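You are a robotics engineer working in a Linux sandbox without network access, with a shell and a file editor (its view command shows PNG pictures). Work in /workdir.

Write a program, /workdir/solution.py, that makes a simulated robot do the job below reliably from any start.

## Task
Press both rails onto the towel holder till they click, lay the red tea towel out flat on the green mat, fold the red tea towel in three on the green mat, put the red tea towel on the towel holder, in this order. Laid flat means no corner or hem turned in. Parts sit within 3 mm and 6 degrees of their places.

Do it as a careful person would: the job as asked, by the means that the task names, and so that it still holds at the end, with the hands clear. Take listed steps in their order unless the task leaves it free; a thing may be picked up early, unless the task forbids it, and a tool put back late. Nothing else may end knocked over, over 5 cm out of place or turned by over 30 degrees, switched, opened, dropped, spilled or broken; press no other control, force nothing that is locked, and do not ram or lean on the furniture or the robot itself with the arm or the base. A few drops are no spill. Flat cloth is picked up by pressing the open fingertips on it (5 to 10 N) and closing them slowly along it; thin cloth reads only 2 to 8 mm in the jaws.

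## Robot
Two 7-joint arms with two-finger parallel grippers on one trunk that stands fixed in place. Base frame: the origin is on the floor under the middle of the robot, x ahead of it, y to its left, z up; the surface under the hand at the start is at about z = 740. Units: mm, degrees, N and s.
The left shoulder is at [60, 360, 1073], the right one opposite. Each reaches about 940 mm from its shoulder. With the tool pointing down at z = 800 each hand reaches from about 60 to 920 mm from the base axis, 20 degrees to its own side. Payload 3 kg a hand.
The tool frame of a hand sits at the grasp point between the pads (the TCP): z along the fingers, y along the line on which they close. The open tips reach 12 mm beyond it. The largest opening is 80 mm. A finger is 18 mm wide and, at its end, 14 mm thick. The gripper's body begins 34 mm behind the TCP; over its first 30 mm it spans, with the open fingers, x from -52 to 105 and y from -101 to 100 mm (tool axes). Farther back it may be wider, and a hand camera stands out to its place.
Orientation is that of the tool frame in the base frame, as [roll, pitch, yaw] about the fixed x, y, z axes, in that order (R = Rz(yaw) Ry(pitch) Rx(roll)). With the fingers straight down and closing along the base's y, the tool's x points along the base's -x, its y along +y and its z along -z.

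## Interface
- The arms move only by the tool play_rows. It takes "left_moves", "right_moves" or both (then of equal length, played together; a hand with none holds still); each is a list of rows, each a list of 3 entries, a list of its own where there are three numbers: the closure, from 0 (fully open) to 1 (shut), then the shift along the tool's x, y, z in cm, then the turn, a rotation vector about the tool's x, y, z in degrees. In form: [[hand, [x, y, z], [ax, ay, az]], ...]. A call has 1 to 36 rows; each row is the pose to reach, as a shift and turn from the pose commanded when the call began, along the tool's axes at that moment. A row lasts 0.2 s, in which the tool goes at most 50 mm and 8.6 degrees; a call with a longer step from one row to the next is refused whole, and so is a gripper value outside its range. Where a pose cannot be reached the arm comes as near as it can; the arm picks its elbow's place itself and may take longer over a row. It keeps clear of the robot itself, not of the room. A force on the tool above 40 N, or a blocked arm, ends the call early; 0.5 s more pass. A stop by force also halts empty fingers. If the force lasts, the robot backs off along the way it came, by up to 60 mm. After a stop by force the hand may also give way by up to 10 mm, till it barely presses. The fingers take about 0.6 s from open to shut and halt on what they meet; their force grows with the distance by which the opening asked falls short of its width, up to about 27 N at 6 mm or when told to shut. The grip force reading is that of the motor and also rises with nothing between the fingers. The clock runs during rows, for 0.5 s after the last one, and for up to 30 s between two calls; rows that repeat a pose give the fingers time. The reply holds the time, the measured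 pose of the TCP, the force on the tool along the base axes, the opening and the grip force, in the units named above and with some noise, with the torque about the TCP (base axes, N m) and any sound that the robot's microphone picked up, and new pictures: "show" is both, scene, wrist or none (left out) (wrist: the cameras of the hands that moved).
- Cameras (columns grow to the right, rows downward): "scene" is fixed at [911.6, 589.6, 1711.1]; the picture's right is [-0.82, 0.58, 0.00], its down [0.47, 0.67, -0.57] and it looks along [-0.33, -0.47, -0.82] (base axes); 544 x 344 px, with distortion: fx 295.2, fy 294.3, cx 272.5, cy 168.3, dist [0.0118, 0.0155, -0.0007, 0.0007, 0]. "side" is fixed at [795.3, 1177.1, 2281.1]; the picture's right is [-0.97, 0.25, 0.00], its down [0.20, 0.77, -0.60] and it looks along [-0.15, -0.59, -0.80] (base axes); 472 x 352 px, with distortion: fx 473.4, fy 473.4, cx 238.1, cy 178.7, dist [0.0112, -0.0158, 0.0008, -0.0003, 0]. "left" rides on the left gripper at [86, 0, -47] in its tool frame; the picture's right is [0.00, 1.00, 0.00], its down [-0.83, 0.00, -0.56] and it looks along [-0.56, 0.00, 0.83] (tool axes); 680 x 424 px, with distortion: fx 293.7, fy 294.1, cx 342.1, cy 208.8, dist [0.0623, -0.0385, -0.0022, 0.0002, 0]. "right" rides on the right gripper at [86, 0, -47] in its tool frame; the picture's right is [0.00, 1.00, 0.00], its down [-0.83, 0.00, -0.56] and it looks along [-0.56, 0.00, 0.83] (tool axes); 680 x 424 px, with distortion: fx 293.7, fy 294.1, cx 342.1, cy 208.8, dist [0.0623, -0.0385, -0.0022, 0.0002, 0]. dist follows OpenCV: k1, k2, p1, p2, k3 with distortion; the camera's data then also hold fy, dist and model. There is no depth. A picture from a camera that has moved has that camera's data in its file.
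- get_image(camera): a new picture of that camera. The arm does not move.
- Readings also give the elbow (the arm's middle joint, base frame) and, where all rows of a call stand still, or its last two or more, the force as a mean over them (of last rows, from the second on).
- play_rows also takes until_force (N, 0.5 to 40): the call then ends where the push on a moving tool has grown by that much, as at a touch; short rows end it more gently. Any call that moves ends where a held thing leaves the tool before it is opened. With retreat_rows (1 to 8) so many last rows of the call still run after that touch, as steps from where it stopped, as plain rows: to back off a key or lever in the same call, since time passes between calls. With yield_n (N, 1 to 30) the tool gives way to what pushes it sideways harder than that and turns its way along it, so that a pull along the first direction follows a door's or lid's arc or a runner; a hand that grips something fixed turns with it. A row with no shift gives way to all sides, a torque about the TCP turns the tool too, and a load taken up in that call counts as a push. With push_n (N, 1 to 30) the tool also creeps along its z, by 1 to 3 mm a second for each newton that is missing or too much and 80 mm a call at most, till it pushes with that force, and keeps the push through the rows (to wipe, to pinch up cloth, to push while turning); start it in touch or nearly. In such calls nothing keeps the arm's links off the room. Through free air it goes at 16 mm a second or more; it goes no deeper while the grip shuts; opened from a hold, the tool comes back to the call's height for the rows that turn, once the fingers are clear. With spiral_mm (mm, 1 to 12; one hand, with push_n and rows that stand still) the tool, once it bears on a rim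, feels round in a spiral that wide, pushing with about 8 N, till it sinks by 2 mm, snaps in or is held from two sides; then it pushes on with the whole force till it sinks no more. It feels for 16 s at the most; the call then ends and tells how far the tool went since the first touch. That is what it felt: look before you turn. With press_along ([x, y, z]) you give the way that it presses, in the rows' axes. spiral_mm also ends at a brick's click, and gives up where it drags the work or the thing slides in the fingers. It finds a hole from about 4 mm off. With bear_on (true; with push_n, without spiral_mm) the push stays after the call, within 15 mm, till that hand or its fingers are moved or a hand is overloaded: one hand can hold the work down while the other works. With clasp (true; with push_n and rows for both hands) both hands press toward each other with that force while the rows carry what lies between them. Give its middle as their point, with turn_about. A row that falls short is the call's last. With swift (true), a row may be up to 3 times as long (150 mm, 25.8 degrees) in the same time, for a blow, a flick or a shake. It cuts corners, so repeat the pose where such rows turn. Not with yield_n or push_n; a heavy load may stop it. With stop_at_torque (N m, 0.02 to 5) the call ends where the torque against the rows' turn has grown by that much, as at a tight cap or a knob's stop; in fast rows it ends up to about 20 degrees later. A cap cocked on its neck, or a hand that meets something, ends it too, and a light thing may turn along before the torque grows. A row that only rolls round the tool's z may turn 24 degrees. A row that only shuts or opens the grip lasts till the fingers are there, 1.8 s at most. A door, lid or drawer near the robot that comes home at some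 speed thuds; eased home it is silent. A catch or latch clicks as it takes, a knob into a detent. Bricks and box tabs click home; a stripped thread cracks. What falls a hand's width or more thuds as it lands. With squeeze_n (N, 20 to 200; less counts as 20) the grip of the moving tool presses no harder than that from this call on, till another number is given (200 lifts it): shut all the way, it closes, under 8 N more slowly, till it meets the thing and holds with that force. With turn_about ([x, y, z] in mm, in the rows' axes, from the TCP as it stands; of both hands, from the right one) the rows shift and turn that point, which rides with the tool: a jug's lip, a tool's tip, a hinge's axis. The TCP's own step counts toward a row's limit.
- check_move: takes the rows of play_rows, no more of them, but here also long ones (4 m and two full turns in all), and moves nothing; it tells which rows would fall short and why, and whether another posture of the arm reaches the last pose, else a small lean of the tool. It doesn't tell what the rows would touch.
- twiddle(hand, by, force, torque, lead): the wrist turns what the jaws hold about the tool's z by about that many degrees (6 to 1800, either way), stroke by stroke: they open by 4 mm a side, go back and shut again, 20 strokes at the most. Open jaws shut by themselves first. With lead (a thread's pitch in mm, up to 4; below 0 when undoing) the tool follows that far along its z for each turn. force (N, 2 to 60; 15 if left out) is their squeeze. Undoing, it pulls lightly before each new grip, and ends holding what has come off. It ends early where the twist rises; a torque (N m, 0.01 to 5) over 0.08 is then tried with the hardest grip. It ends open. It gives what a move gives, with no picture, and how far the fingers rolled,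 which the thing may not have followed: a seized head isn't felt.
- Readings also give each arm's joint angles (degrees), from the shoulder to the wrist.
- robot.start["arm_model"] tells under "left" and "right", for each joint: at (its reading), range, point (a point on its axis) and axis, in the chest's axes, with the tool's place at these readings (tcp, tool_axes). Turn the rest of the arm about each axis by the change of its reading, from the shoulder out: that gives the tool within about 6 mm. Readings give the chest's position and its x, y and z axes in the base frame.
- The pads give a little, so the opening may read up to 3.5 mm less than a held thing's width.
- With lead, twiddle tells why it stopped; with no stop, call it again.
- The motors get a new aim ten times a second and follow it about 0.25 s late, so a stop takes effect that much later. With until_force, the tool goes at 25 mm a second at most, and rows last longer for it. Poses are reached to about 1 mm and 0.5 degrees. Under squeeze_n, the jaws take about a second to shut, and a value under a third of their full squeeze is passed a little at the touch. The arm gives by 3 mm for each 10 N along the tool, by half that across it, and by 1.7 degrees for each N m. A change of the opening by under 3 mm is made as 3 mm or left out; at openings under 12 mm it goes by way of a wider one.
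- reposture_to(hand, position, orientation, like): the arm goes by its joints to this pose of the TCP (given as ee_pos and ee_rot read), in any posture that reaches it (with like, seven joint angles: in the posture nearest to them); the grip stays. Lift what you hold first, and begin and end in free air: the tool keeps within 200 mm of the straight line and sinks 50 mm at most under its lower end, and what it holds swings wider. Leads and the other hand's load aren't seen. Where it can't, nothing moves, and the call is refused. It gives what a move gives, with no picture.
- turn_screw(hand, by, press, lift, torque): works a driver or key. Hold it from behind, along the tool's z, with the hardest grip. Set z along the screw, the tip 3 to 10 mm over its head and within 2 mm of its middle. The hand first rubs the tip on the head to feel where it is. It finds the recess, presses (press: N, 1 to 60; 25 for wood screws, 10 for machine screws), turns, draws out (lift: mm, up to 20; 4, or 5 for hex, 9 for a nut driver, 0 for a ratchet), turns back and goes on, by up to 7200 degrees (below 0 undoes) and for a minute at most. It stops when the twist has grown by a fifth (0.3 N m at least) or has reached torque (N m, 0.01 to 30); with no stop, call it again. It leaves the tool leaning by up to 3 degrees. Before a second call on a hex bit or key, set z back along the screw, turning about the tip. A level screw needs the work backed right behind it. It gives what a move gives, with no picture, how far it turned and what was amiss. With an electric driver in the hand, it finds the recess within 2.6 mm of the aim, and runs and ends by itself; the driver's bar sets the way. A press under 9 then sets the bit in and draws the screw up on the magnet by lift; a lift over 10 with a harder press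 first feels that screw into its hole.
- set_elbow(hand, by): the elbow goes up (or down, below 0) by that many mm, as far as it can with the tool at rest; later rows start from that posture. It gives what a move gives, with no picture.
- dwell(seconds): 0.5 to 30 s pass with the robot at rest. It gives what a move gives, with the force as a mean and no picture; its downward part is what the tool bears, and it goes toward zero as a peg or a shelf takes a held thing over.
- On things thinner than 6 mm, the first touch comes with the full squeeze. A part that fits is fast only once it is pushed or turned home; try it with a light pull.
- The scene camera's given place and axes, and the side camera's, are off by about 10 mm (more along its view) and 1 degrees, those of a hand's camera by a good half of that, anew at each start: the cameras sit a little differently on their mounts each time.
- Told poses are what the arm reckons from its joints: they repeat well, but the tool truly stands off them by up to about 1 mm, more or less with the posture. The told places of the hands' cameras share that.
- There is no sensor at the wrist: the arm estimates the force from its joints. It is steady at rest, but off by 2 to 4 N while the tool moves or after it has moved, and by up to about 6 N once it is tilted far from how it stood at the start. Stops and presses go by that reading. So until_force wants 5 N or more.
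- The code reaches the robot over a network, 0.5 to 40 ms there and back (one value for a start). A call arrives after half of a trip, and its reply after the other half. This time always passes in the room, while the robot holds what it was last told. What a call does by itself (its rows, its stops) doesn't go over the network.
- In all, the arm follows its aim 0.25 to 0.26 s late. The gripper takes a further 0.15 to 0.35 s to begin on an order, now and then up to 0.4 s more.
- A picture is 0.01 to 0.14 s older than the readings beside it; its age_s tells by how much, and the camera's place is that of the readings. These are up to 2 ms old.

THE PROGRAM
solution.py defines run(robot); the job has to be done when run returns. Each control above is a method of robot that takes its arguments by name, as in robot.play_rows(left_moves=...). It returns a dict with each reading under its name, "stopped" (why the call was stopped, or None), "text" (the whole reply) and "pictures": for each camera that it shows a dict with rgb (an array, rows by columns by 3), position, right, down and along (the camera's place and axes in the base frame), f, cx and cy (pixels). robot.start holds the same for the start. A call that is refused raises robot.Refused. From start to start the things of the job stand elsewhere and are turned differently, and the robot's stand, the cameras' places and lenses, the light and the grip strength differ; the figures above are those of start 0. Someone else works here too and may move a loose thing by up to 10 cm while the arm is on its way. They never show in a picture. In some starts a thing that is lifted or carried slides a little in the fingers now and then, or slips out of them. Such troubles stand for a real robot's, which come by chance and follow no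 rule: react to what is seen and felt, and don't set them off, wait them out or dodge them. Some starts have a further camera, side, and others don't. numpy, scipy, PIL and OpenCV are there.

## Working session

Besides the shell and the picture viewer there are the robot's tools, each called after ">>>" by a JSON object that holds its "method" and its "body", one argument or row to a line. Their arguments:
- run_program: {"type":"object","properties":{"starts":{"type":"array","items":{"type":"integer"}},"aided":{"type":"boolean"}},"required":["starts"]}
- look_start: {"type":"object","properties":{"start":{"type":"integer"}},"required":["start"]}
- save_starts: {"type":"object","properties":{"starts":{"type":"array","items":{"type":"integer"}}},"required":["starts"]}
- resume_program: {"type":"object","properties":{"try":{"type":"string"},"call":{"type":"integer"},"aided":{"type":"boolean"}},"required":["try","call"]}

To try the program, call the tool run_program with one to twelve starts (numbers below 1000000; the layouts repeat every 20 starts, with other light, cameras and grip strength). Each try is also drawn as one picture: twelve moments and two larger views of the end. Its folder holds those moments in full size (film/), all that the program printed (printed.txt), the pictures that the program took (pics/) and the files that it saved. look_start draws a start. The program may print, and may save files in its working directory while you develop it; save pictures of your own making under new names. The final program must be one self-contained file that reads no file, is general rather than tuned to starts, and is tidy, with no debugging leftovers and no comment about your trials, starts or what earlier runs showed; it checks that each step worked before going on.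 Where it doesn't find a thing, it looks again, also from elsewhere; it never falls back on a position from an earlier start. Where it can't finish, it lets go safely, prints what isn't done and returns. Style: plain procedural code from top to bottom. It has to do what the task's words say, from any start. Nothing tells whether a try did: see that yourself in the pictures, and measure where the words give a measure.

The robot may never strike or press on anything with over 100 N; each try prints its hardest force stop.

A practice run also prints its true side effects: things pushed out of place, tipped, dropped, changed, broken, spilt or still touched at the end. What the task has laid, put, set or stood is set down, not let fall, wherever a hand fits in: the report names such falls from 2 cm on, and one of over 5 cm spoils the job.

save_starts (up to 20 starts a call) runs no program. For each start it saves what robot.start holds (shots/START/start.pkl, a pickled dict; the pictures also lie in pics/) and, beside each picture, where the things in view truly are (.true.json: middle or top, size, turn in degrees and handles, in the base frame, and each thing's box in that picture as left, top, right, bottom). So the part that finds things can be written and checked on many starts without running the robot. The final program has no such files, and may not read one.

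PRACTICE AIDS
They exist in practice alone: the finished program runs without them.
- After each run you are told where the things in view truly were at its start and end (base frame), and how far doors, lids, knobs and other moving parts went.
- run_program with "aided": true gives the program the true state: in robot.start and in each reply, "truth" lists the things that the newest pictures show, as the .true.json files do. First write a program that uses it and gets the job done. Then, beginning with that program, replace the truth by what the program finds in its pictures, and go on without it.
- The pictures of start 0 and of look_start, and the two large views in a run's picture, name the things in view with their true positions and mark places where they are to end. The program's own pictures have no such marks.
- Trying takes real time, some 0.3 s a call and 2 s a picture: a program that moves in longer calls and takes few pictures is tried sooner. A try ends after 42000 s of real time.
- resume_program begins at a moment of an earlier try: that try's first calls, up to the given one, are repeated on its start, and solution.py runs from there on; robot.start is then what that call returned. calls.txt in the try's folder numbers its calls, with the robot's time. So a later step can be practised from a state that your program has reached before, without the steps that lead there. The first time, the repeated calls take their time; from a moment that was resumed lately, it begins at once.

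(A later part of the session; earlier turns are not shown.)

```bash
cd /workdir; ls; wc -l src/*; cat build.sh; ls dev
```

```text
__pycache__
build.sh
dev
pics
runs
shots
solution.py
src
start0
   74 src/10_head.py
  281 src/20_motion.py
  240 src/30_vision.py
  328 src/40_rails.py
  307 src/50_cloth_vision.py
  267 src/60_cloth.py
   62 src/90_run.py
 1559 total
#!/bin/bash
# build.sh [dev [run-file]]
cd /workdir
if [ "$1" = dev ]; then
  { cat src/[1-8]*.py; cat ${2:-src/90_run.py}; echo "TRACE = 'survey look_at_holder take_bar mount_rail stand_up draw_from_wall slide_holder pull_plan look_at_towel hem_to_draw draw_hem move_holder choose_hem pinch grip_tip grip_corner take_other_end hang_and_trail hang hang_and_lay open_out lay_flat fold_towel lies_flat lies_folded scoop lay_end carry_stack stow_towel on_holder do_job'.split()"; cat dev/hooks.py; } > solution.py
else cat src/[1-9]*.py > solution.py; fi
python3 -m py_compile solution.py && wc -l solution.py
after.py
allv.py
base.py
body_carry.py
body_carry_across.py
body_carry_along.py
body_catch.py
body_film.py
body_lay.py
body_plough1.py
body_press.py
body_pull.py
body_push_carry.py
body_rub.py
body_seat.py
cam.py
carry_view.py
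cells.py
choose.py
close.py
corpus.py
edit.py
fake.py
hooks.py
landed.py
layouts.py
lays.py
laystats.py
mk.py
mont.py
mont2.py
off.py
peeks.py
persist.py
rough.py
short.sh
spans.py
src_013
src_020
src_044
src_045
src_050
src_054
stack.py
story.py
strip.py
towels.py
```

```bash
cd /workdir; cat src/10_head.py src/20_motion.py src/90_run.py
```

```text
"""Mounts the rails on the towel holder, spreads and folds the tea towel, and lays it on the holder.

Lengths are in mm and angles in degrees, in the robot's base frame.
"""
import itertools

import cv2
import numpy as np
from scipy.optimize import least_squares
from scipy.spatial.transform import Rotation

TABLE = 740.0
MAT = (340.0, 510.0, 0.0)           # sizes: along a thing's own axis, across it, height
BOARD = (310.0, 220.0, 14.0)
BAR = (220.0, 18.0, 18.0)
BOARD_TOP = TABLE + BOARD[2]
FOOT = 30.0                         # a rail's bar stands on two feet of this height
BAR_HEIGHT = BOARD_TOP + FOOT + BAR[2] / 2
SEATED = BAR_HEIGHT - 6             # the tool's height when it holds a mounted rail
SEAT = 100.0                        # from the holder's axis to a row of pegs
FEELING = [(0, 0, 0), (0, 1.7, 0), (0, -1.7, 0), (1.7, 0, 0), (-1.7, 0, 0), (0, 0, 1), (0, 0, -1), (1.7, 1.7, 0),
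           (-1.7, -1.7, 0), (1.7, -1.7, 0), (-1.7, 1.7, 0), (0, 3.4, 0), (0, -3.4, 0), (3.4, 0, 0), (-3.4, 0, 0)]
FEET = 70.0                         # from a rail's middle to its feet
WALL = 640.0                        # how far the table reaches to the right of the mat's middle
FRONT = 215.0                       # and how far toward the robot
FROM_INSIDE = 80.0                  # yaws round this one keep the right wrist away from the wall
LONG, SHORT = 450.0, 280.0          # the towel's hems
FOLDING = [(0, 296), (160, 140), (112, 127), (68, 92), (42, 50), (33, 23)]      # from the lowest hem: onward, up
LANDING = [(-30, 59), (-56, 26), (-60, 19), (0, 19)]        # of a held hem, from its last place: onward, up
DIAGONAL_LANDING = [(0, 50), (0, 17)]
CRAMPED = 385.0                     # nearer to its shoulder than this a hand doesn't press
APART = 250.0                       # a hand that works alone keeps this far from the other
PATIENCE = 1500.0                   # seconds after which the towel isn't taken up anew
BUNCHED = 0.41                      # share of the towel that shows while its corners are still several layers thick
OPEN = 0.6                          # share of the towel that shows once only its hems are still amiss
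KINKED, MISSING = 30, 60            # misfits given to a corner that lacks only its tip, and to one that doesn't show
RED = -1.15                         # tint level below which the towel begins
HANDS = ('left', 'right')
CAMERAS_OUT = {'left': -90, 'right': 90}      # yaws of two hands that hold cloth side by side
SHOULDER = {'left': np.array([60.0, 360.0, 1073.0]), 'right': np.array([60.0, -360.0, 1073.0])}
UPPER_ARM_ROLL = {'left': 90, 'right': 45}    # past this the elbow swings out, on the right toward the wall
USUAL_POSTURE = {'left': [-20, -25, 0, 140, 0, 65, -20], 'right': [0, -25, 0, 140, 0, 65, 0]}

state = {}                          # latest readings, grip orders and camera corrections


# ---------------------------------------------------------------- geometry

def unit(v):
    v = np.asarray(v, float)
    return v / max(np.linalg.norm(v), 1e-9)


def heading(v):
    return float(np.degrees(np.arctan2(v[1], v[0])))


def way(angle):
    return np.array([np.cos(np.radians(angle)), np.sin(np.radians(angle))])


def nearest_turn(angle, wanted, period=180):
    return (angle - wanted + period / 2) % period - period / 2 + wanted


def at(xy, z):
    return np.array([xy[0], xy[1], z], float)


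def down(yaw=0.0, pitch=0.0, roll=0.0):
    """Fingers down, the camera's side away from `yaw`; pitch tips the fingers back under the camera."""
    return Rotation.from_euler('ZYX', [yaw, pitch, roll], degrees=True).as_matrix() @ np.diag([-1.0, 1.0, -1.0])


# ---------------------------------------------------------------- moving

def pose(hand):
    readings = state['readings']
    return (np.array(readings[hand + '_ee_pos'], float),
            Rotation.from_euler('xyz', readings[hand + '_ee_rot'], degrees=True).as_matrix())


def gap(hand):
    return state['readings'][hand + '_width']


def holds(*hands):
    return all(gap(hand) > 1.0 and state['opening'][hand] == 0 for hand in hands)


def spare_reach(hand, position, axes):
    """How much farther the arm could stretch or fold at this pose of the tool."""
    arm = position - 207 * axes[:, 2] - SHOULDER[hand]
    along = arm @ axes[:, 2]
    wrist = np.hypot(np.linalg.norm(arm - along * axes[:, 2]) - 88, along)
    return min(705 - wrist, wrist - 255)


def may_press(hand, xy):
    return np.linalg.norm(xy - SHOULDER[hand][:2], axis=-1) > CRAMPED


def clear_of_other(hand, xy):
    other = HANDS[hand == 'left']
    return np.linalg.norm(xy - (pose(other) if holds(other) else parked(other))[0][:2]) > APART


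def easy_yaw(hand, xy):
    """The yaw at which the wrist is near the middle of its range."""
    return heading(xy[:2] - SHOULDER[hand][:2]) + (-30 if hand == 'left' else 30)


def within_turn(hand, xy, yaw):
    return abs(nearest_turn(yaw - easy_yaw(hand, xy), 0, 360)) < 148


def yaw_of(axes):
    return heading(axes[:2, 1]) - 90


def spun(axes, angle):
    return Rotation.from_euler('z', angle, degrees=True).as_matrix() @ axes


def leanings(hand, position, yaw):
    """Poses with the fingers down but pointing more and more outward or inward."""
    outward = unit(position[:2] - SHOULDER[hand][:2])
    return [(position, Rotation.from_rotvec([lean * outward[1], -lean * outward[0], 0], degrees=True).as_matrix() @ down(yaw))
            for lean in sorted(range(-30, 46, 5), key=abs)]


def over_rails(xy, yaw, camera_side=116):
    """Whether the gripper's body, out to that far on the camera's side, is over a rail with the fingers at these places."""
    over = np.zeros(np.size(xy) // 2, bool)
    for rail, along in itertools.product(state['rails'], np.linspace(-BAR[0] / 2, BAR[0] / 2, 9)):
        offset = np.reshape(xy, (-1, 2)) - rail['xy'] - along * way(rail['yaw'])
        over |= (offset @ way(yaw) > -64) & (offset @ way(yaw) < camera_side) & (np.abs(offset @ way(yaw + 90)) < 113)
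    return over


def pitchings(hand, position, yaw):
    """Poses with the fingertips level and the hand pitched more and more, as far as table and rails allow."""
    cramped = position[2] < 780 and over_rails(position[:2], yaw)[0]
    return [(position, down(yaw, pitch)) for pitch in (0, -5, 5, -10, 10, -15, 15, -19, 20, 25, 30) if pitch > 15 or not cramped]


def arm_shape(hand, position, axes):
    """The wrist's bend at this pose with the elbow up, and rows of middle and radius that stand for arm and gripper."""
    flange = position - 207 * axes[:, 2]
    arm = flange - SHOULDER[hand]
    outward = unit(arm - (arm @ axes[:, 2]) * axes[:, 2])
    wrist = flange - 88 * outward
    line, length = unit(wrist - SHOULDER[hand]), np.clip(np.linalg.norm(wrist - SHOULDER[hand]), 150, 715)
    along = (327 ** 2 - 393 ** 2 + length ** 2) / (2 * length)
    elbow = SHOULDER[hand] + along * line + np.sqrt(327 ** 2 - along ** 2) * unit([0, 0, 1] - line[2] * line)
    inner = np.cross(axes[:, 2], outward) * (1 if hand == 'left' else -1)
    balls = [(elbow + s * (wrist - elbow) + aside * inner, radius) for s, aside, radius in
             ((0, 0, 70), (0.2, 0, 62), (0.4, 15, 62), (0.55, 65, 42), (0.7, 80, 38), (0.85, 80, 42), (1, 80, 52), (1, 0, 52))]
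    balls += [(position - back * axes[:, 2], 46) for back in (115, 160, 205, 250)]
    balls += [(position + axes @ [x, y, -62], 35) for x, y in ((0, -70), (0, -25), (0, 25), (0, 70), (72, 0), (-22, 0))]
    return (heading([(wrist - elbow) @ axes[:, 2], (wrist - elbow) @ outward]) - 12,
            np.array([np.r_[middle, radius] for middle, radius in balls]))


def arm_gap(one, other):
    return (np.linalg.norm(one[:, None, :3] - other[:, :3], axis=2) - one[:, None, 3] - other[:, 3]).min()


def easiest(options):
    """Of each hand's poses the first that lie within reach and keep the arms apart, and by how much they miss that.

    A nearly straight wrist and an elbow behind the shoulder are avoided too, since the arm may swing round there.
    """
    rated = [[(min(spare_reach(hand, *option) - 8, 0), rank, *arm_shape(hand, *option), option)
              for rank, option in enumerate(poses)] for hand, poses in options.items()]
    best = None
    for choice in itertools.product(*rated):
        misses, ranks, bends, balls, poses = zip(*choice)
        miss = sum(misses) + (min(arm_gap(*balls) - 35, 0) if len(balls) == 2 else 0)
        merit = miss - 0.1 * sum(ranks) + 0.1 * sum(min(bend - 14, 0) for bend in bends)
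        merit += 0.04 * sum(min(shape[0, 0] - 75, 0) for shape in balls)
        if best is None or merit > best[0]:
            best = merit, dict(zip(options, poses)), -miss
    return best[1:]


def leaning(hand, position, yaw):
    return easiest({hand: leanings(hand, position, yaw)})[0][hand]


def pitched(hand, position, yaw):
    return easiest({hand: pitchings(hand, position, yaw)})[0][hand]


def play(robot, rows, **options):
    """Plays rows of (position, axes, opening) in the base frame, one list for each hand that moves."""
    moves = {}
    for hand, poses in rows.items():
        start, axes = pose(hand)
        moves[hand + '_moves'] = [[float(1 - opening / 80), ((position - start) @ axes / 10).tolist(),
                                   Rotation.from_matrix(axes.T @ turned).as_rotvec(degrees=True).tolist()]
                                  for position, turned, opening in poses]
    reply = state['readings'] = robot.play_rows(**moves, **options)
    for hand, poses in rows.items():
        state['opening'][hand] = poses[-1][2]
    heard = ' '.join(line for line in reply['text'].splitlines() if line.startswith('heard'))
    state['clicks'] += 'snap' in heard or 'click' in heard
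    state['popped'] |= 'pop' in heard
    return not reply['stopped']


def travel(robot, step=45, rest=0, **named):
    """Takes hands through equally many waypoints (position, axes[, opening]); False if it was stopped."""
    routes = {hand: named.pop(hand) for hand in HANDS if hand in named}
    last = {hand: pose(hand) + (state['opening'][hand],) for hand in routes}
    rows = {hand: [] for hand in routes}
    for goals in zip(*routes.values()):
        goals = {hand: (tuple(goal) + last[hand][2:])[:3] for hand, goal in zip(routes, goals)}
        shifts = {hand: goal[0] - last[hand][0] for hand, goal in goals.items()}
        turns = {hand: Rotation.from_matrix(last[hand][1].T @ goal[1]).as_rotvec() for hand, goal in goals.items()}
        count = int(0.99 + max(max(np.linalg.norm(shifts[hand]) / step, np.degrees(np.linalg.norm(turns[hand])) / 8)
                               for hand in routes))
        for hand, goal in goals.items():
            rows[hand] += [(last[hand][0] + s * shifts[hand],
                            last[hand][1] @ Rotation.from_rotvec(s * turns[hand]).as_matrix(), goal[2])
                           for s in np.arange(1, count + 1) / count]
        last = goals
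    rows = {hand: poses + [last[hand]] * max(rest, not poses) for hand, poses in rows.items()}
    if not play(robot, {hand: poses[:36] for hand, poses in rows.items()}, **named):
        return False
    remaining = {hand: poses[36:] for hand, poses in rows.items() if len(poses) > 36}
    return not remaining or travel(robot, 49, **remaining, **named)


def lift_off(robot, hands):
    """Takes the fingertips off what they press on, slowly at first so that it doesn't spring."""
    here = {hand: pose(hand) + (state['opening'][hand],) for hand in hands}
    play(robot, {hand: [(position + [0, 0, rise], axes, opening) for rise in (1.5, 3, 5, 12, 40, 80)]
                 for hand, (position, axes, opening) in here.items()})


def let_go(robot, hands, opening=50, rise=70):
    here = {hand: pose(hand) for hand in hands}
    play(robot, {hand: [(position, axes, opening)] for hand, (position, axes) in here.items()})
    travel(robot, **{hand: [(position + [0, 0, 15], axes), (position + [0, 0, rise], axes)]
                     for hand, (position, axes) in here.items()})


def press_and_slide(robot, touch, axes, shift, opening, force):
    """Presses the right fingertips on a thing and slides it over the table."""
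    if not go_alone(robot, 'right', (touch + [0, 0, 90], axes, opening)):
        return
    travel(robot, right=[(touch + [0, 0, 12], axes)])
    travel(robot, step=4, until_force=6, right=[(touch - [0, 0, 8], axes)])
    position = pose('right')[0]
    steps = np.r_[0, 0, 0, np.linspace(0, 1, 2 + min(int(np.linalg.norm(shift) / 10), 28)), 1, 1]
    play(robot, {'right': [(position + s * at(shift, 0), axes, opening) for s in steps]}, push_n=force)
    lift_off(robot, ['right'])


def parked(hand):
    return at((440, 480 if hand == 'left' else -370), 1030), down(0, 25), 14


def viewpoint(hand, xy, yaw, height):
    """The pose from which the hand's camera sees a place on the table past the nearly shut fingers."""
    for pitch in range(23, -26, -4):
        axes = down(yaw, pitch)
        sight = axes @ [-0.39, 0, 0.92]
        position = at(xy, TABLE) + sight * height / sight[2] - axes @ [86, 0, -47]
        if spare_reach(hand, position, axes) > 10:
            break
    return position, axes, 14


def raise_elbow(robot, hand):
    """Brings an elbow that has swung out sideways back over the arm."""
    outward = unit(pose(hand)[0][:2] - SHOULDER[hand][:2])
    elbow = np.array(state['readings'][hand + '_elbow'])[:2] - SHOULDER[hand][:2]
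    if abs(elbow @ [-outward[1], outward[0]]) > 140:
        state['readings'] = robot.set_elbow(hand=hand, by=250)


def unroll(robot, hand, upper_limit=180):
    """Parks an empty hand by way of its joints if its forearm has rolled over or its upper arm past a limit; True if it did."""
    joints = state['readings'][hand + '_joint angles']
    if abs(joints[4]) < 115 and abs(joints[2]) < upper_limit or holds(hand):
        return False
    position, axes = pose(hand)
    if position[2] < 895:
        travel(robot, **{hand: [(at(position, 900), axes)]})
    position, axes, _ = parked(hand)
    try:
        state['readings'] = robot.reposture_to(hand=hand, position=position.tolist(), like=USUAL_POSTURE[hand],
                                               orientation=Rotation.from_matrix(axes).as_euler('xyz', degrees=True).tolist())
    except robot.Refused:
        return False
    return True


def drawn_apart(places):
    """The two hands' places, moved out to their own sides till one arm can pass the other."""
    left, right = places['left'], places['right']
    low = min(right[1], max((left[1] + right[1]) / 2 - 170, -400))
    return {hand: np.array([max(places[hand][0], 370), y, places[hand][2]])
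            for hand, y in zip(HANDS, (max(left[1], low + 340), low))}


def route_between(goals):
    """Waypoints to one pose for each hand: above the rails, clear of each other and with the wrists within their range."""
    starts = {hand: at(pose(hand)[0], max(pose(hand)[0][2], 850)) for hand in goals}
    leaving, nearing = starts, {hand: at(goal[0], max(goal[0][2], 850)) for hand, goal in goals.items()}
    if len(goals) == 2:
        leaving, nearing = drawn_apart(leaving), drawn_apart(nearing)
    routes = {}
    for hand, goal in goals.items():
        position, axes = pose(hand)
        turn = (nearest_turn(yaw_of(goal[1]), easy_yaw(hand, goal[0]), 360)
                - nearest_turn(yaw_of(axes), easy_yaw(hand, position), 360))
        halfway = Rotation.from_matrix([spun(axes, turn / 2), spun(goal[1], -turn / 2)]).mean().as_matrix()
        routes[hand] = [(starts[hand], axes), (leaving[hand], axes), ((leaving[hand] + nearing[hand]) / 2, halfway, goal[2]),
                        (nearing[hand], goal[1]), goal]
    return routes


def go(robot, **goals):
    """Moves empty hands to one pose each; False if they didn't get there."""
    for hand in goals:
        unroll(robot, hand, UPPER_ARM_ROLL[hand])
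    for _ in range(2):
        arrived = travel(robot, rest=1, **route_between(goals))
        for hand in goals:
            raise_elbow(robot, hand)
        if not any([unroll(robot, hand) for hand in goals]):
            break
    return arrived and all(np.linalg.norm(pose(hand)[0] - goal[0]) < 25 for hand, goal in goals.items())


def go_alone(robot, hand, goal):
    """Moves one hand to a pose while the other, unless it holds something, stands aside."""
    other = HANDS[hand == 'left']
    if holds(other) or np.linalg.norm(pose(other)[0] - parked(other)[0]) < 30:
        return go(robot, **{hand: goal})
    return go(robot, **{hand: goal, other: parked(other)})


def photo(robot, hand):
    return make_view(robot.get_image(camera=hand)['pictures'][hand], hand, *pose(hand), gap(hand))


def look(robot, hand, xy, yaw, height):
    go_alone(robot, hand, viewpoint(hand, xy, yaw, height))
    return photo(robot, hand)


# ---------------------------------------------------------------- the job

def stow_towel(robot, towel):
    """Slides the holder back beside the folded towel and lays that on it; returns how the towel lies then."""
    short = max(state['home'][1] + holder_reach()[1] + 20 - towel['rim'][:, 1].min(), 0)
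    if not move_holder(robot, state['home'] + short * unit(state['board']['xy'] - state['home'])):
        return None
    for _ in range(3):
        towel = look_at_towel(robot, towel['xy'], 'right')
        if not towel or not lies_folded(towel) or off_mat(towel) > 30:
            break
        carried = carry_stack(robot, towel)
        put_down(robot)
        if carried:
            look_at_holder(robot)
            return look_at_towel(robot, state['board']['xy'], 'right', BOARD_TOP + 6)
    return towel


def do_job(robot):
    """Goes through the steps in their order; returns what is left undone, or None."""
    if not survey(robot):
        return 'the mat or the holder was not found, so nothing was begun'
    if not mount_rails(robot):
        return 'the rails are not both clicked on; the towel was not begun'
    if not move_holder(robot, clear_place()):
        return 'the holder could not be slid clear of the mat; the towel was not begun'
    undone, xy = 'the towel is not folded in three and on the holder', state['mat']['xy'] + [0, MAT[1] / 2]
    for attempt in range(5):
        towel = spread_towel(robot, xy)
        if not towel:
            undone = 'the towel is not laid flat, folded or on the holder'
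            break
        folded = fold_towel(robot, towel, attempt)
        put_down(robot)
        xy = state['mat']['xy']
        towel = folded and look_at_towel(robot, xy + [0, 60])
        if towel and lies_folded(towel) and off_mat(towel) < 2:
            towel = stow_towel(robot, towel)
            if not towel:
                break
            if lies_folded(towel, 25) and on_holder(towel):
                undone = None
                break
            xy = towel['xy']
    astray = np.linalg.norm(state['board']['xy'] - state['home']) > 35
    if (astray or state['popped']) and not move_holder(robot, state['home'] if astray else state['board']['xy']):
        return (undone + '; ' if undone else '') + 'the holder is not back in its place with both rails on'
    return undone


def run(robot):
    state.clear()
    state.update(readings=robot.start, opening={hand: 80 for hand in HANDS}, clicks=0, clicked=set(), popped=False,
                 rails=[], tints={}, mount={hand: np.zeros(6) for hand in HANDS})
    try:
        undone = do_job(robot)
    except robot.Refused as refusal:
        undone = f'the job broke off at a refused move ({refusal})'
    put_down(robot)
    go(robot, **{hand: parked(hand) for hand in HANDS})
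    print(f'Not done: {undone}.' if undone else 'Done: both rails clicked on, the towel folded in three and on the holder.')
```

```bash
cd /workdir; cat src/50_cloth_vision.py
```

```text
# ---------------------------------------------------------------- seeing the towel

def spot_towel(view, z=TABLE + 2):
    """The towel from above: its patch, its rim and the run of its stripes."""
    middle = state['mat']['xy']
    grid = plan_grid(middle + [3 - FRONT, -660], middle + [480, 640], 1.5)
    level = levels(view, grid, z)
    red = cv2.morphologyEx((level < RED).astype(np.uint8), cv2.MORPH_OPEN, disc(3))
    patches = blobs(cv2.morphologyEx(red, cv2.MORPH_CLOSE, disc(13)), 2500)
    if not patches:
        return None
    mask = patches[0]
    blue = np.nan_to_num(plan(view, 'logs', grid, z)[..., 2])
    core = cv2.erode(red, disc(5)).astype(np.float32)
    red_blue = cv2.blur(blue * core, (31, 31)) / np.maximum(cv2.blur(core, (31, 31)), 1e-3)
    white = (blue > red_blue + 1.0) & (level < 0.25)
    mask = mask | (white & (cv2.dilate(mask.astype(np.uint8), disc(11)) > 0))
    mask = cv2.morphologyEx(mask.astype(np.uint8), cv2.MORPH_CLOSE, disc(5))
    contour = max(cv2.findContours(mask, cv2.RETR_EXTERNAL, cv2.CHAIN_APPROX_NONE)[0], key=len)
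    mask = cv2.fillPoly(np.zeros_like(mask), [contour], 1)
    rim = grid[contour[:, 0, 1], contour[:, 0, 0]]
    run = np.r_[0, np.cumsum(np.linalg.norm(np.diff(rim, axis=0), axis=1))]
    rim = np.stack([np.interp(np.arange(0, run[-1], 2.0), run, rim[:, k]) for k in (0, 1)], 1)
    slope = np.gradient(smooth(np.nan_to_num(level)))
    points = grid[mask > 0]
    return {'grid': grid, 'mask': mask, 'rim': rim, 'points': points, 'xy': points.mean(0),
            'opened': len(points) * 1.5 ** 2 / (LONG * SHORT), 'level': level, 'paleness': blue - red_blue,
            'stripes': -(slope[0] + 1j * slope[1]) ** 2 * cv2.erode(mask, disc(7)),
            'cut_off': np.isnan(level[cv2.dilate(mask, disc(7)) > 0]).sum() > 20}


def cells_of(towel, points):
    cells = np.rint((points - towel['grid'][0, 0]) / 1.5).astype(int)
    return (np.clip(cells[..., 0], 0, towel['mask'].shape[0] - 1), np.clip(cells[..., 1], 0, towel['mask'].shape[1] - 1))


def stripe_run(towel, xy, radius):
    """Heading of the stripes round a place, and how well they agree on it (0 to 1)."""
    near = towel['points'][np.linalg.norm(towel['points'] - xy, axis=1) < radius]
    votes = towel['stripes'][cells_of(towel, near)]
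    return np.degrees(np.angle(votes.sum())) / 2, abs(votes.sum()) / (np.abs(votes).sum() + 1e-9)


def true_corners(towel):
    """Corners of the rim where one hem runs with the stripes and the other across them, the squarest first.

    `along` leads along the long hem and `inward` along the short one.
    """
    rim = towel['rim']
    back, ahead = np.roll(rim, 18, 0) - rim, np.roll(rim, -18, 0) - rim
    sharpness = np.sum(back * ahead, 1) / (np.linalg.norm(back, axis=1) * np.linalg.norm(ahead, axis=1) + 1e-9)
    corners = []
    for k in np.argsort(-sharpness):
        if sharpness[k] < -0.5:
            break
        around = np.roll(rim, 26 - k, 0)[:53]
        if sharpness[k] < np.roll(sharpness, 10 - k)[:21].max():
            continue
        middles = [around[:22].mean(0), around[31:].mean(0)]
        sides = [np.linalg.eigh(np.cov(part.T))[1][:, 1] for part in (around[:22], around[31:])]
        sides = [side * np.sign(side @ (middle - rim[k])) for side, middle in zip(sides, middles)]
        if abs(sides[0] @ sides[1]) > 0.5:
            continue
        xy = middles[0] + sides[0] * np.linalg.solve(np.c_[sides[0], -sides[1]], middles[1] - middles[0])[0]
        inside = xy + 28 * (sides[0] + sides[1])
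        if not towel['mask'][cells_of(towel, inside)] or np.linalg.norm(xy - rim[k]) > 9:
            continue
        beyond = xy + np.array([20 * sides[0] - 6 * sides[1], 20 * sides[1] - 6 * sides[0]])
        if np.isnan(towel['level'][cells_of(towel, beyond)]).any():
            continue
        stripes, agreement = stripe_run(towel, inside, 30)
        long, short = sorted(sides, key=lambda side: -abs(side @ way(stripes)))
        misfit = abs(nearest_turn(heading(long) - stripes, 0)) + abs(nearest_turn(heading(short) - stripes - 90, 0))
        if misfit < KINKED and agreement > 0.55:
            inward = way(heading(long) + 90) * np.sign(way(heading(long) + 90) @ short)
            corners.append({'xy': xy, 'along': long, 'inward': inward, 'misfit': misfit})
    return sorted(corners, key=lambda corner: corner['misfit'])


def is_whole(towel, end):
    """Whether the long hem shows at this end; turned under, it leaves a stripe too near the rim."""
    edge = towel['rim'][np.argmin(np.linalg.norm(towel['rim'] - end['xy'] - 40 * end['along'], axis=1))]
    band = edge + np.arange(9, 21)[:, None, None] * end['inward'] + np.arange(-9, 10, 3)[:, None] * end['along']
    return end['misfit'] < MISSING and towel['paleness'][cells_of(towel, band)].mean(1).max() < 0.6


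def outline_box(towel):
    """Middle, length, width and heading of the smallest rectangle round the towel."""
    middle, size, angle = cv2.minAreaRect(towel['rim'].astype(np.float32))
    return np.array(middle), max(size), min(size), angle + 90 * (size[1] > size[0])


def off_mat(towel):
    """By how much the towel stands out over the mat's edge."""
    mat = state['mat']
    local = (towel['rim'] - mat['xy']) @ np.array([way(mat['yaw']), way(mat['yaw'] + 90)]).T
    return (np.abs(local) - mat['size'][:2] / 2).max()


def hem_ends(towel, corners, side):
    """The left and right end of the near (-1) or far (1) long hem of a towel that lies about along y.

    An end is a true corner if one shows there, else the outermost point, described like one.
    """
    along = way(nearest_turn(stripe_run(towel, towel['xy'], LONG)[0], 90))
    outward = side * way(heading(along) - 90)
    ends = []
    for way_out in (along, -along):
        tip = towel['rim'][np.argmax(towel['rim'] @ (way_out + 1.5 * outward))]
        fitting = [corner for corner in corners if corner['along'] @ way_out < -0.85 and corner['inward'] @ outward < -0.85
                   and np.linalg.norm(corner['xy'] - tip) < 110]
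        near = towel['rim'][np.linalg.norm(towel['rim'] - tip, axis=1) < 55]
        squared = sum(axis * (near @ axis).max() for axis in (way_out, outward))
        lacking = np.linalg.norm(near - squared, axis=1).min()
        xy, misfit = (squared, KINKED - 10 * (lacking < 9)) if lacking < 21 else (tip, MISSING)
        ends.append(fitting[0] if fitting else {'xy': xy, 'along': -way_out, 'inward': -outward, 'misfit': misfit})
    return ends


def hem_from(towel, corner, corners):
    """Both ends of the hem that leads along from a true corner into the rest of the towel."""
    offsets = towel['rim'] - corner['xy']
    tip = towel['rim'][np.argmax(offsets @ corner['along'] - 0.5 * np.abs(offsets @ corner['inward']))]
    back = unit(corner['xy'] - tip)
    fitting = [other for other in corners if np.linalg.norm(other['xy'] - tip) < 30 and other['along'] @ back > 0.8]
    inward = unit(corner['inward'] - (corner['inward'] @ back) * back)
    return [corner, fitting[0] if fitting else {'xy': tip, 'along': back, 'inward': inward, 'misfit': MISSING}]


def lies_on_top(towel, ends, angle):
    """Whether the stripes beside a hem keep their angle to it for most of its length, so that no other layer covers it."""
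    hem = ends[1]['xy'] - ends[0]['xy']
    runs = [stripe_run(towel, ends[0]['xy'] + s * hem + 26 * ends[0]['inward'], 22) for s in np.linspace(0.12, 0.88, 9)]
    return sum(agreement > 0.4 and abs(nearest_turn(run - heading(hem) - angle, 0)) < 25 for run, agreement in runs) > 6


def lies_flat(towel, kinks):
    """Whether all four corners show, that many at most with a kinked tip, and each hem is whole."""
    corners = true_corners(towel)
    ends = hem_ends(towel, corners, -1) + hem_ends(towel, corners, 1)
    spans = sorted(np.linalg.norm(a['xy'] - b['xy']) for a, b in itertools.combinations(ends, 2))
    return (all(is_whole(towel, end) for end in ends) and sum(end['misfit'] == KINKED for end in ends) <= kinks
            and spans[0] > SHORT - 27 and spans[2] > LONG - 27 and towel['opened'] > 0.91)


def lies_folded(towel, give=0):
    """Whether the outline is that of a third of the towel, give or take that much more for an end that was held."""
    _, length, breadth, _ = outline_box(towel)
    return (SHORT - 22 - give < length < SHORT + 22 and LONG / 3 - 18 < breadth < LONG / 3 + 25
            and towel['opened'] * LONG * SHORT > 0.85 * (length - give) * breadth)


def on_holder(towel):
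    return np.all(np.abs(on_board(towel['rim'])).max(0) < [BOARD[0] / 2 + 25, SEAT])


def look_at_towel(robot, xy, hand='left', z=TABLE + 2):
    """The whole towel, seen from above its middle; it is sought all over the table if need be."""
    elsewhere = [state['mat']['xy'] + [0, y] for y in (0, 330, -330)]
    towel = None
    for _ in range(5):
        towel = spot_towel(look(robot, hand, xy, 0, 470), z)
        if towel and np.linalg.norm(towel['xy'] - xy) < (45 if towel['cut_off'] else 110):
            break
        if not towel and not elsewhere:
            break
        xy = towel['xy'] if towel else elsewhere.pop(0)
        hand = 'left' if xy[1] > -130 else 'right'
    return towel


def work_place():
    """Where the towel is spread: on the mat, or farther out if the hands would be cramped at its near hem."""
    return np.array([max(state['mat']['xy'][0], 575), state['mat']['xy'][1]])


def holder_aside():
    return state['board']['xy'][1] < clear_place()[1] + 35


def clear_of_holder(xy, yaw):
    """Whether a hand that pinches there keeps its fingers off the board and its body off the rails."""
    board = state['board']
    local = (np.reshape(xy, (-1, 2)) - board['xy']) @ np.array([way(board['yaw']), way(board['yaw'] + 90)]).T
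    clear = np.all(np.abs(local) < [105, 45], 1) | np.any(np.abs(local) > np.array(BOARD[:2]) / 2 + 48, 1)
    return clear & ~over_rails(xy, yaw, 62)


def pinch_poses(spots):
    """For each hand the pose with its fingertips on the cloth at (xy, yaw), and by how much reach and room fall short."""
    options = {}
    for hand, (xy, yaw) in spots.items():
        touch = at(xy, surface(xy) + 4)
        options[hand] = [(touch - 12 * axes[:, 2] + [0, 0, 9 * abs(axes[2, 0])], axes)
                         for _, axes in pitchings(hand, touch, yaw)]
    return easiest(options)


def pinch_spot(towel, hand, wanted, yaw, freedom=0):
    """The place and yaw nearest to the wanted ones at which both open fingertips land on cloth."""
    near = towel['points'][np.linalg.norm(towel['points'] - wanted, axis=1) < 130][::3]
    best = None
    for turn in np.arange(-freedom, freedom + 1, 15):
        tips = np.array([a * way(yaw + turn) + b * way(yaw + turn + 90) for a in (-7, 7) for b in (-37, -31, 0, 31, 37)])
        fits = towel['mask'][cells_of(towel, near[:, None] + tips)].all(1) & clear_of_holder(near, yaw + turn) & may_press(hand, near)
        costs = np.where(fits, np.linalg.norm(near - wanted, axis=1) + 0.08 * abs(turn), np.inf)
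        if fits.any() and (best is None or costs.min() < best[0]):
            spot = near[costs.argmin()], yaw + turn
            if within_turn(hand, *spot) and pinch_poses({hand: spot})[1] < 13:
                best = costs.min(), spot


def tip_spot(towel, hand, tip, depth):
    """Where one hand can pinch the towel at a point of its rim, or None."""
    tip = towel['rim'][np.argmin(np.linalg.norm(towel['rim'] - tip, axis=1))]
    inward = unit(towel['points'][np.linalg.norm(towel['points'] - tip, axis=1) < 60].mean(0) - tip)
    spot = pinch_spot(towel, hand, tip + depth * inward, easy_yaw(hand, tip), 75)
    return spot if spot and clear_of_other(hand, spot[0]) else None


def first_tip(towel, spurned):
    """A hand and the tip it can pinch that is likeliest a corner of one layer, going by its shape and stripes, or None."""
    rim = towel['rim']
    sharpness = np.linalg.norm(rim - (np.roll(rim, 22, 0) + np.roll(rim, -22, 0)) / 2, axis=1)
    tips = [(sharpness[k], rim[k]) for k in range(len(rim)) if sharpness[k] == np.roll(sharpness, 8 - k)[:17].max()]
    tips += [(45 - corner['misfit'] / 2, corner['xy']) for corner in true_corners(towel)]
    tips.sort(key=lambda tip: -tip[0] - 60 * stripe_run(towel, tip[1], 100)[1] - 0.1 * np.linalg.norm(tip[1] - towel['xy']))
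    for (_, tip), hand in itertools.product(tips, HANDS):
        spot = all(np.linalg.norm(tip - xy) > 70 for xy in spurned) and tip_spot(towel, hand, tip, 5)
        if spot and np.linalg.norm(spot[0] - tip) < 70:
            return hand, tip
    return None


def visible_hems(towel):
    """The two ends and the full length of each hem that shows; the short ones count only while much is still bunched."""
    corners = true_corners(towel)
    crosswise = [dict(corner, along=corner['inward'], inward=corner['along']) for corner in corners]
    hems = [(hem_from(towel, corner, corners), LONG) for corner in corners if corner['misfit'] < 18]
    hems += [(hem_from(towel, corner, crosswise), SHORT) for corner in crosswise if towel['opened'] < OPEN + 0.1]
    hems = [(ends, length) for ends, length in hems if towel['opened'] > BUNCHED and lies_on_top(towel, ends, 90 * (length == SHORT))]
    hems += [(hem_ends(towel, corners, side), LONG) for side in (-1, 1) if towel['opened'] > OPEN]
    return [(ends, length) for ends, length in hems if 0.65 * length < np.linalg.norm(ends[0]['xy'] - ends[1]['xy']) < length + 15]


def choose_hem(towel, last_way):
    """Pinches at both ends of the hem that is fittest to lay the towel from, its length and the way along x, or None.

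    The pinches gather the other hems, and the way keeps the same face up.
    """
    choices = []
    for (ends, length), order in itertools.product(visible_hems(towel), (1, -1)):
        ends = ends[::order]
        hem = ends[0]['xy'] - ends[1]['xy']
        facing = nearest_turn(heading(hem) - 90, 0, 360)
        onward = -np.sign(ends[0]['inward'] @ way(facing))
        if abs(facing) > 115 or length == SHORT and onward > 0:
            continue
        wanted = [end['xy'] + 10 * end['along'] + 41 * end['inward'] for end in ends]
        spots = {hand: pinch_spot(towel, hand, xy, heading(end['along'])) for hand, xy, end in zip(HANDS, wanted, ends)}
        if all(spots.values()) and pinch_poses(spots)[1] < 20:
            astray = max(np.linalg.norm(spot[0] - xy) for spot, xy in zip(spots.values(), wanted))
            merit = min(np.linalg.norm(hem), length - 30) - astray / 2 - sum(end['misfit'] for end in ends) - pinch_poses(spots)[1]
            if length == LONG:
                merit -= 90 * (onward == last_way) + 10 * onward + 20 * sum(not is_whole(towel, end) for end in ends)
            if astray < 90:
                choices.append((merit + 100 * (length == SHORT), spots, length, onward))
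    return max(choices, key=lambda choice: choice[0])[1:] if choices else None


def hem_to_draw(towel, middle, last_way):
    """Where to press on the long hem that lies farthest inside its place round a middle, and the shifts to take it there.

    Pressing would fix a hem that is turned under, so only a whole one counts.
    """
    yaw, corners, choices = state['mat']['yaw'], true_corners(towel), []
    for side in (-1, 1):
        ends = hem_ends(towel, corners, side)
        hem = ends[0]['xy'] - ends[1]['xy']
        if np.linalg.norm(hem) > LONG - 25 and abs(heading(hem) - 90) < 20 and all(is_whole(towel, end) for end in ends):
            place = middle + side * (SHORT / 2 + 4) * way(yaw)
            place[1] = np.clip(place[1], *np.mean([end['xy'][1] for end in ends]) + [-30, 30])
            shifts = {hand: place + out * np.linalg.norm(hem) / 2 * way(yaw + 90) - end['xy']
                      for hand, end, out in zip(HANDS, ends, (1, -1))}
            spots = {hand: (end['xy'] + 62 * end['along'] + 12 * end['inward'], heading(hem) - 90) for hand, end in zip(HANDS, ends)}
            room = side * np.mean([shift[0] for shift in shifts.values()])
            if room > 8 and towel['opened'] > OPEN:
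                choices.append((room + 60 * (side == -last_way), spots, shifts))
    return max(choices, key=lambda choice: choice[0])[1:] if choices else None


def fold_pinches(towel):
    """Pairs of pinches at both long hems, a third of the way along them, the easiest first."""
    middle, length, _, angle = outline_box(towel)
    across, choices = way(nearest_turn(angle + 90, 0)), []
    for third in (middle - length / 6 * way(angle), middle + length / 6 * way(angle)):
        strip = (towel['points'][np.abs((towel['points'] - third) @ way(angle)) < 5] - third) @ across
        near, far = third + strip.min() * across, third + strip.max() * across
        for order in (1, -1):
            spots = {hand: pinch_spot(towel, hand, xy + 10 * way_in, heading(way_in))
                     for hand, (xy, way_in) in zip(HANDS[::order], ((near, across), (far, -across)))}
            if all(spot and abs((spot[0] - third) @ way(angle)) < 8 for spot in spots.values()):
                choices.append((pinch_poses(spots)[1] + order * (near[1] + far[1]) / 200, spots))
    return [spots for _, spots in sorted(choices, key=lambda choice: choice[0])]
```

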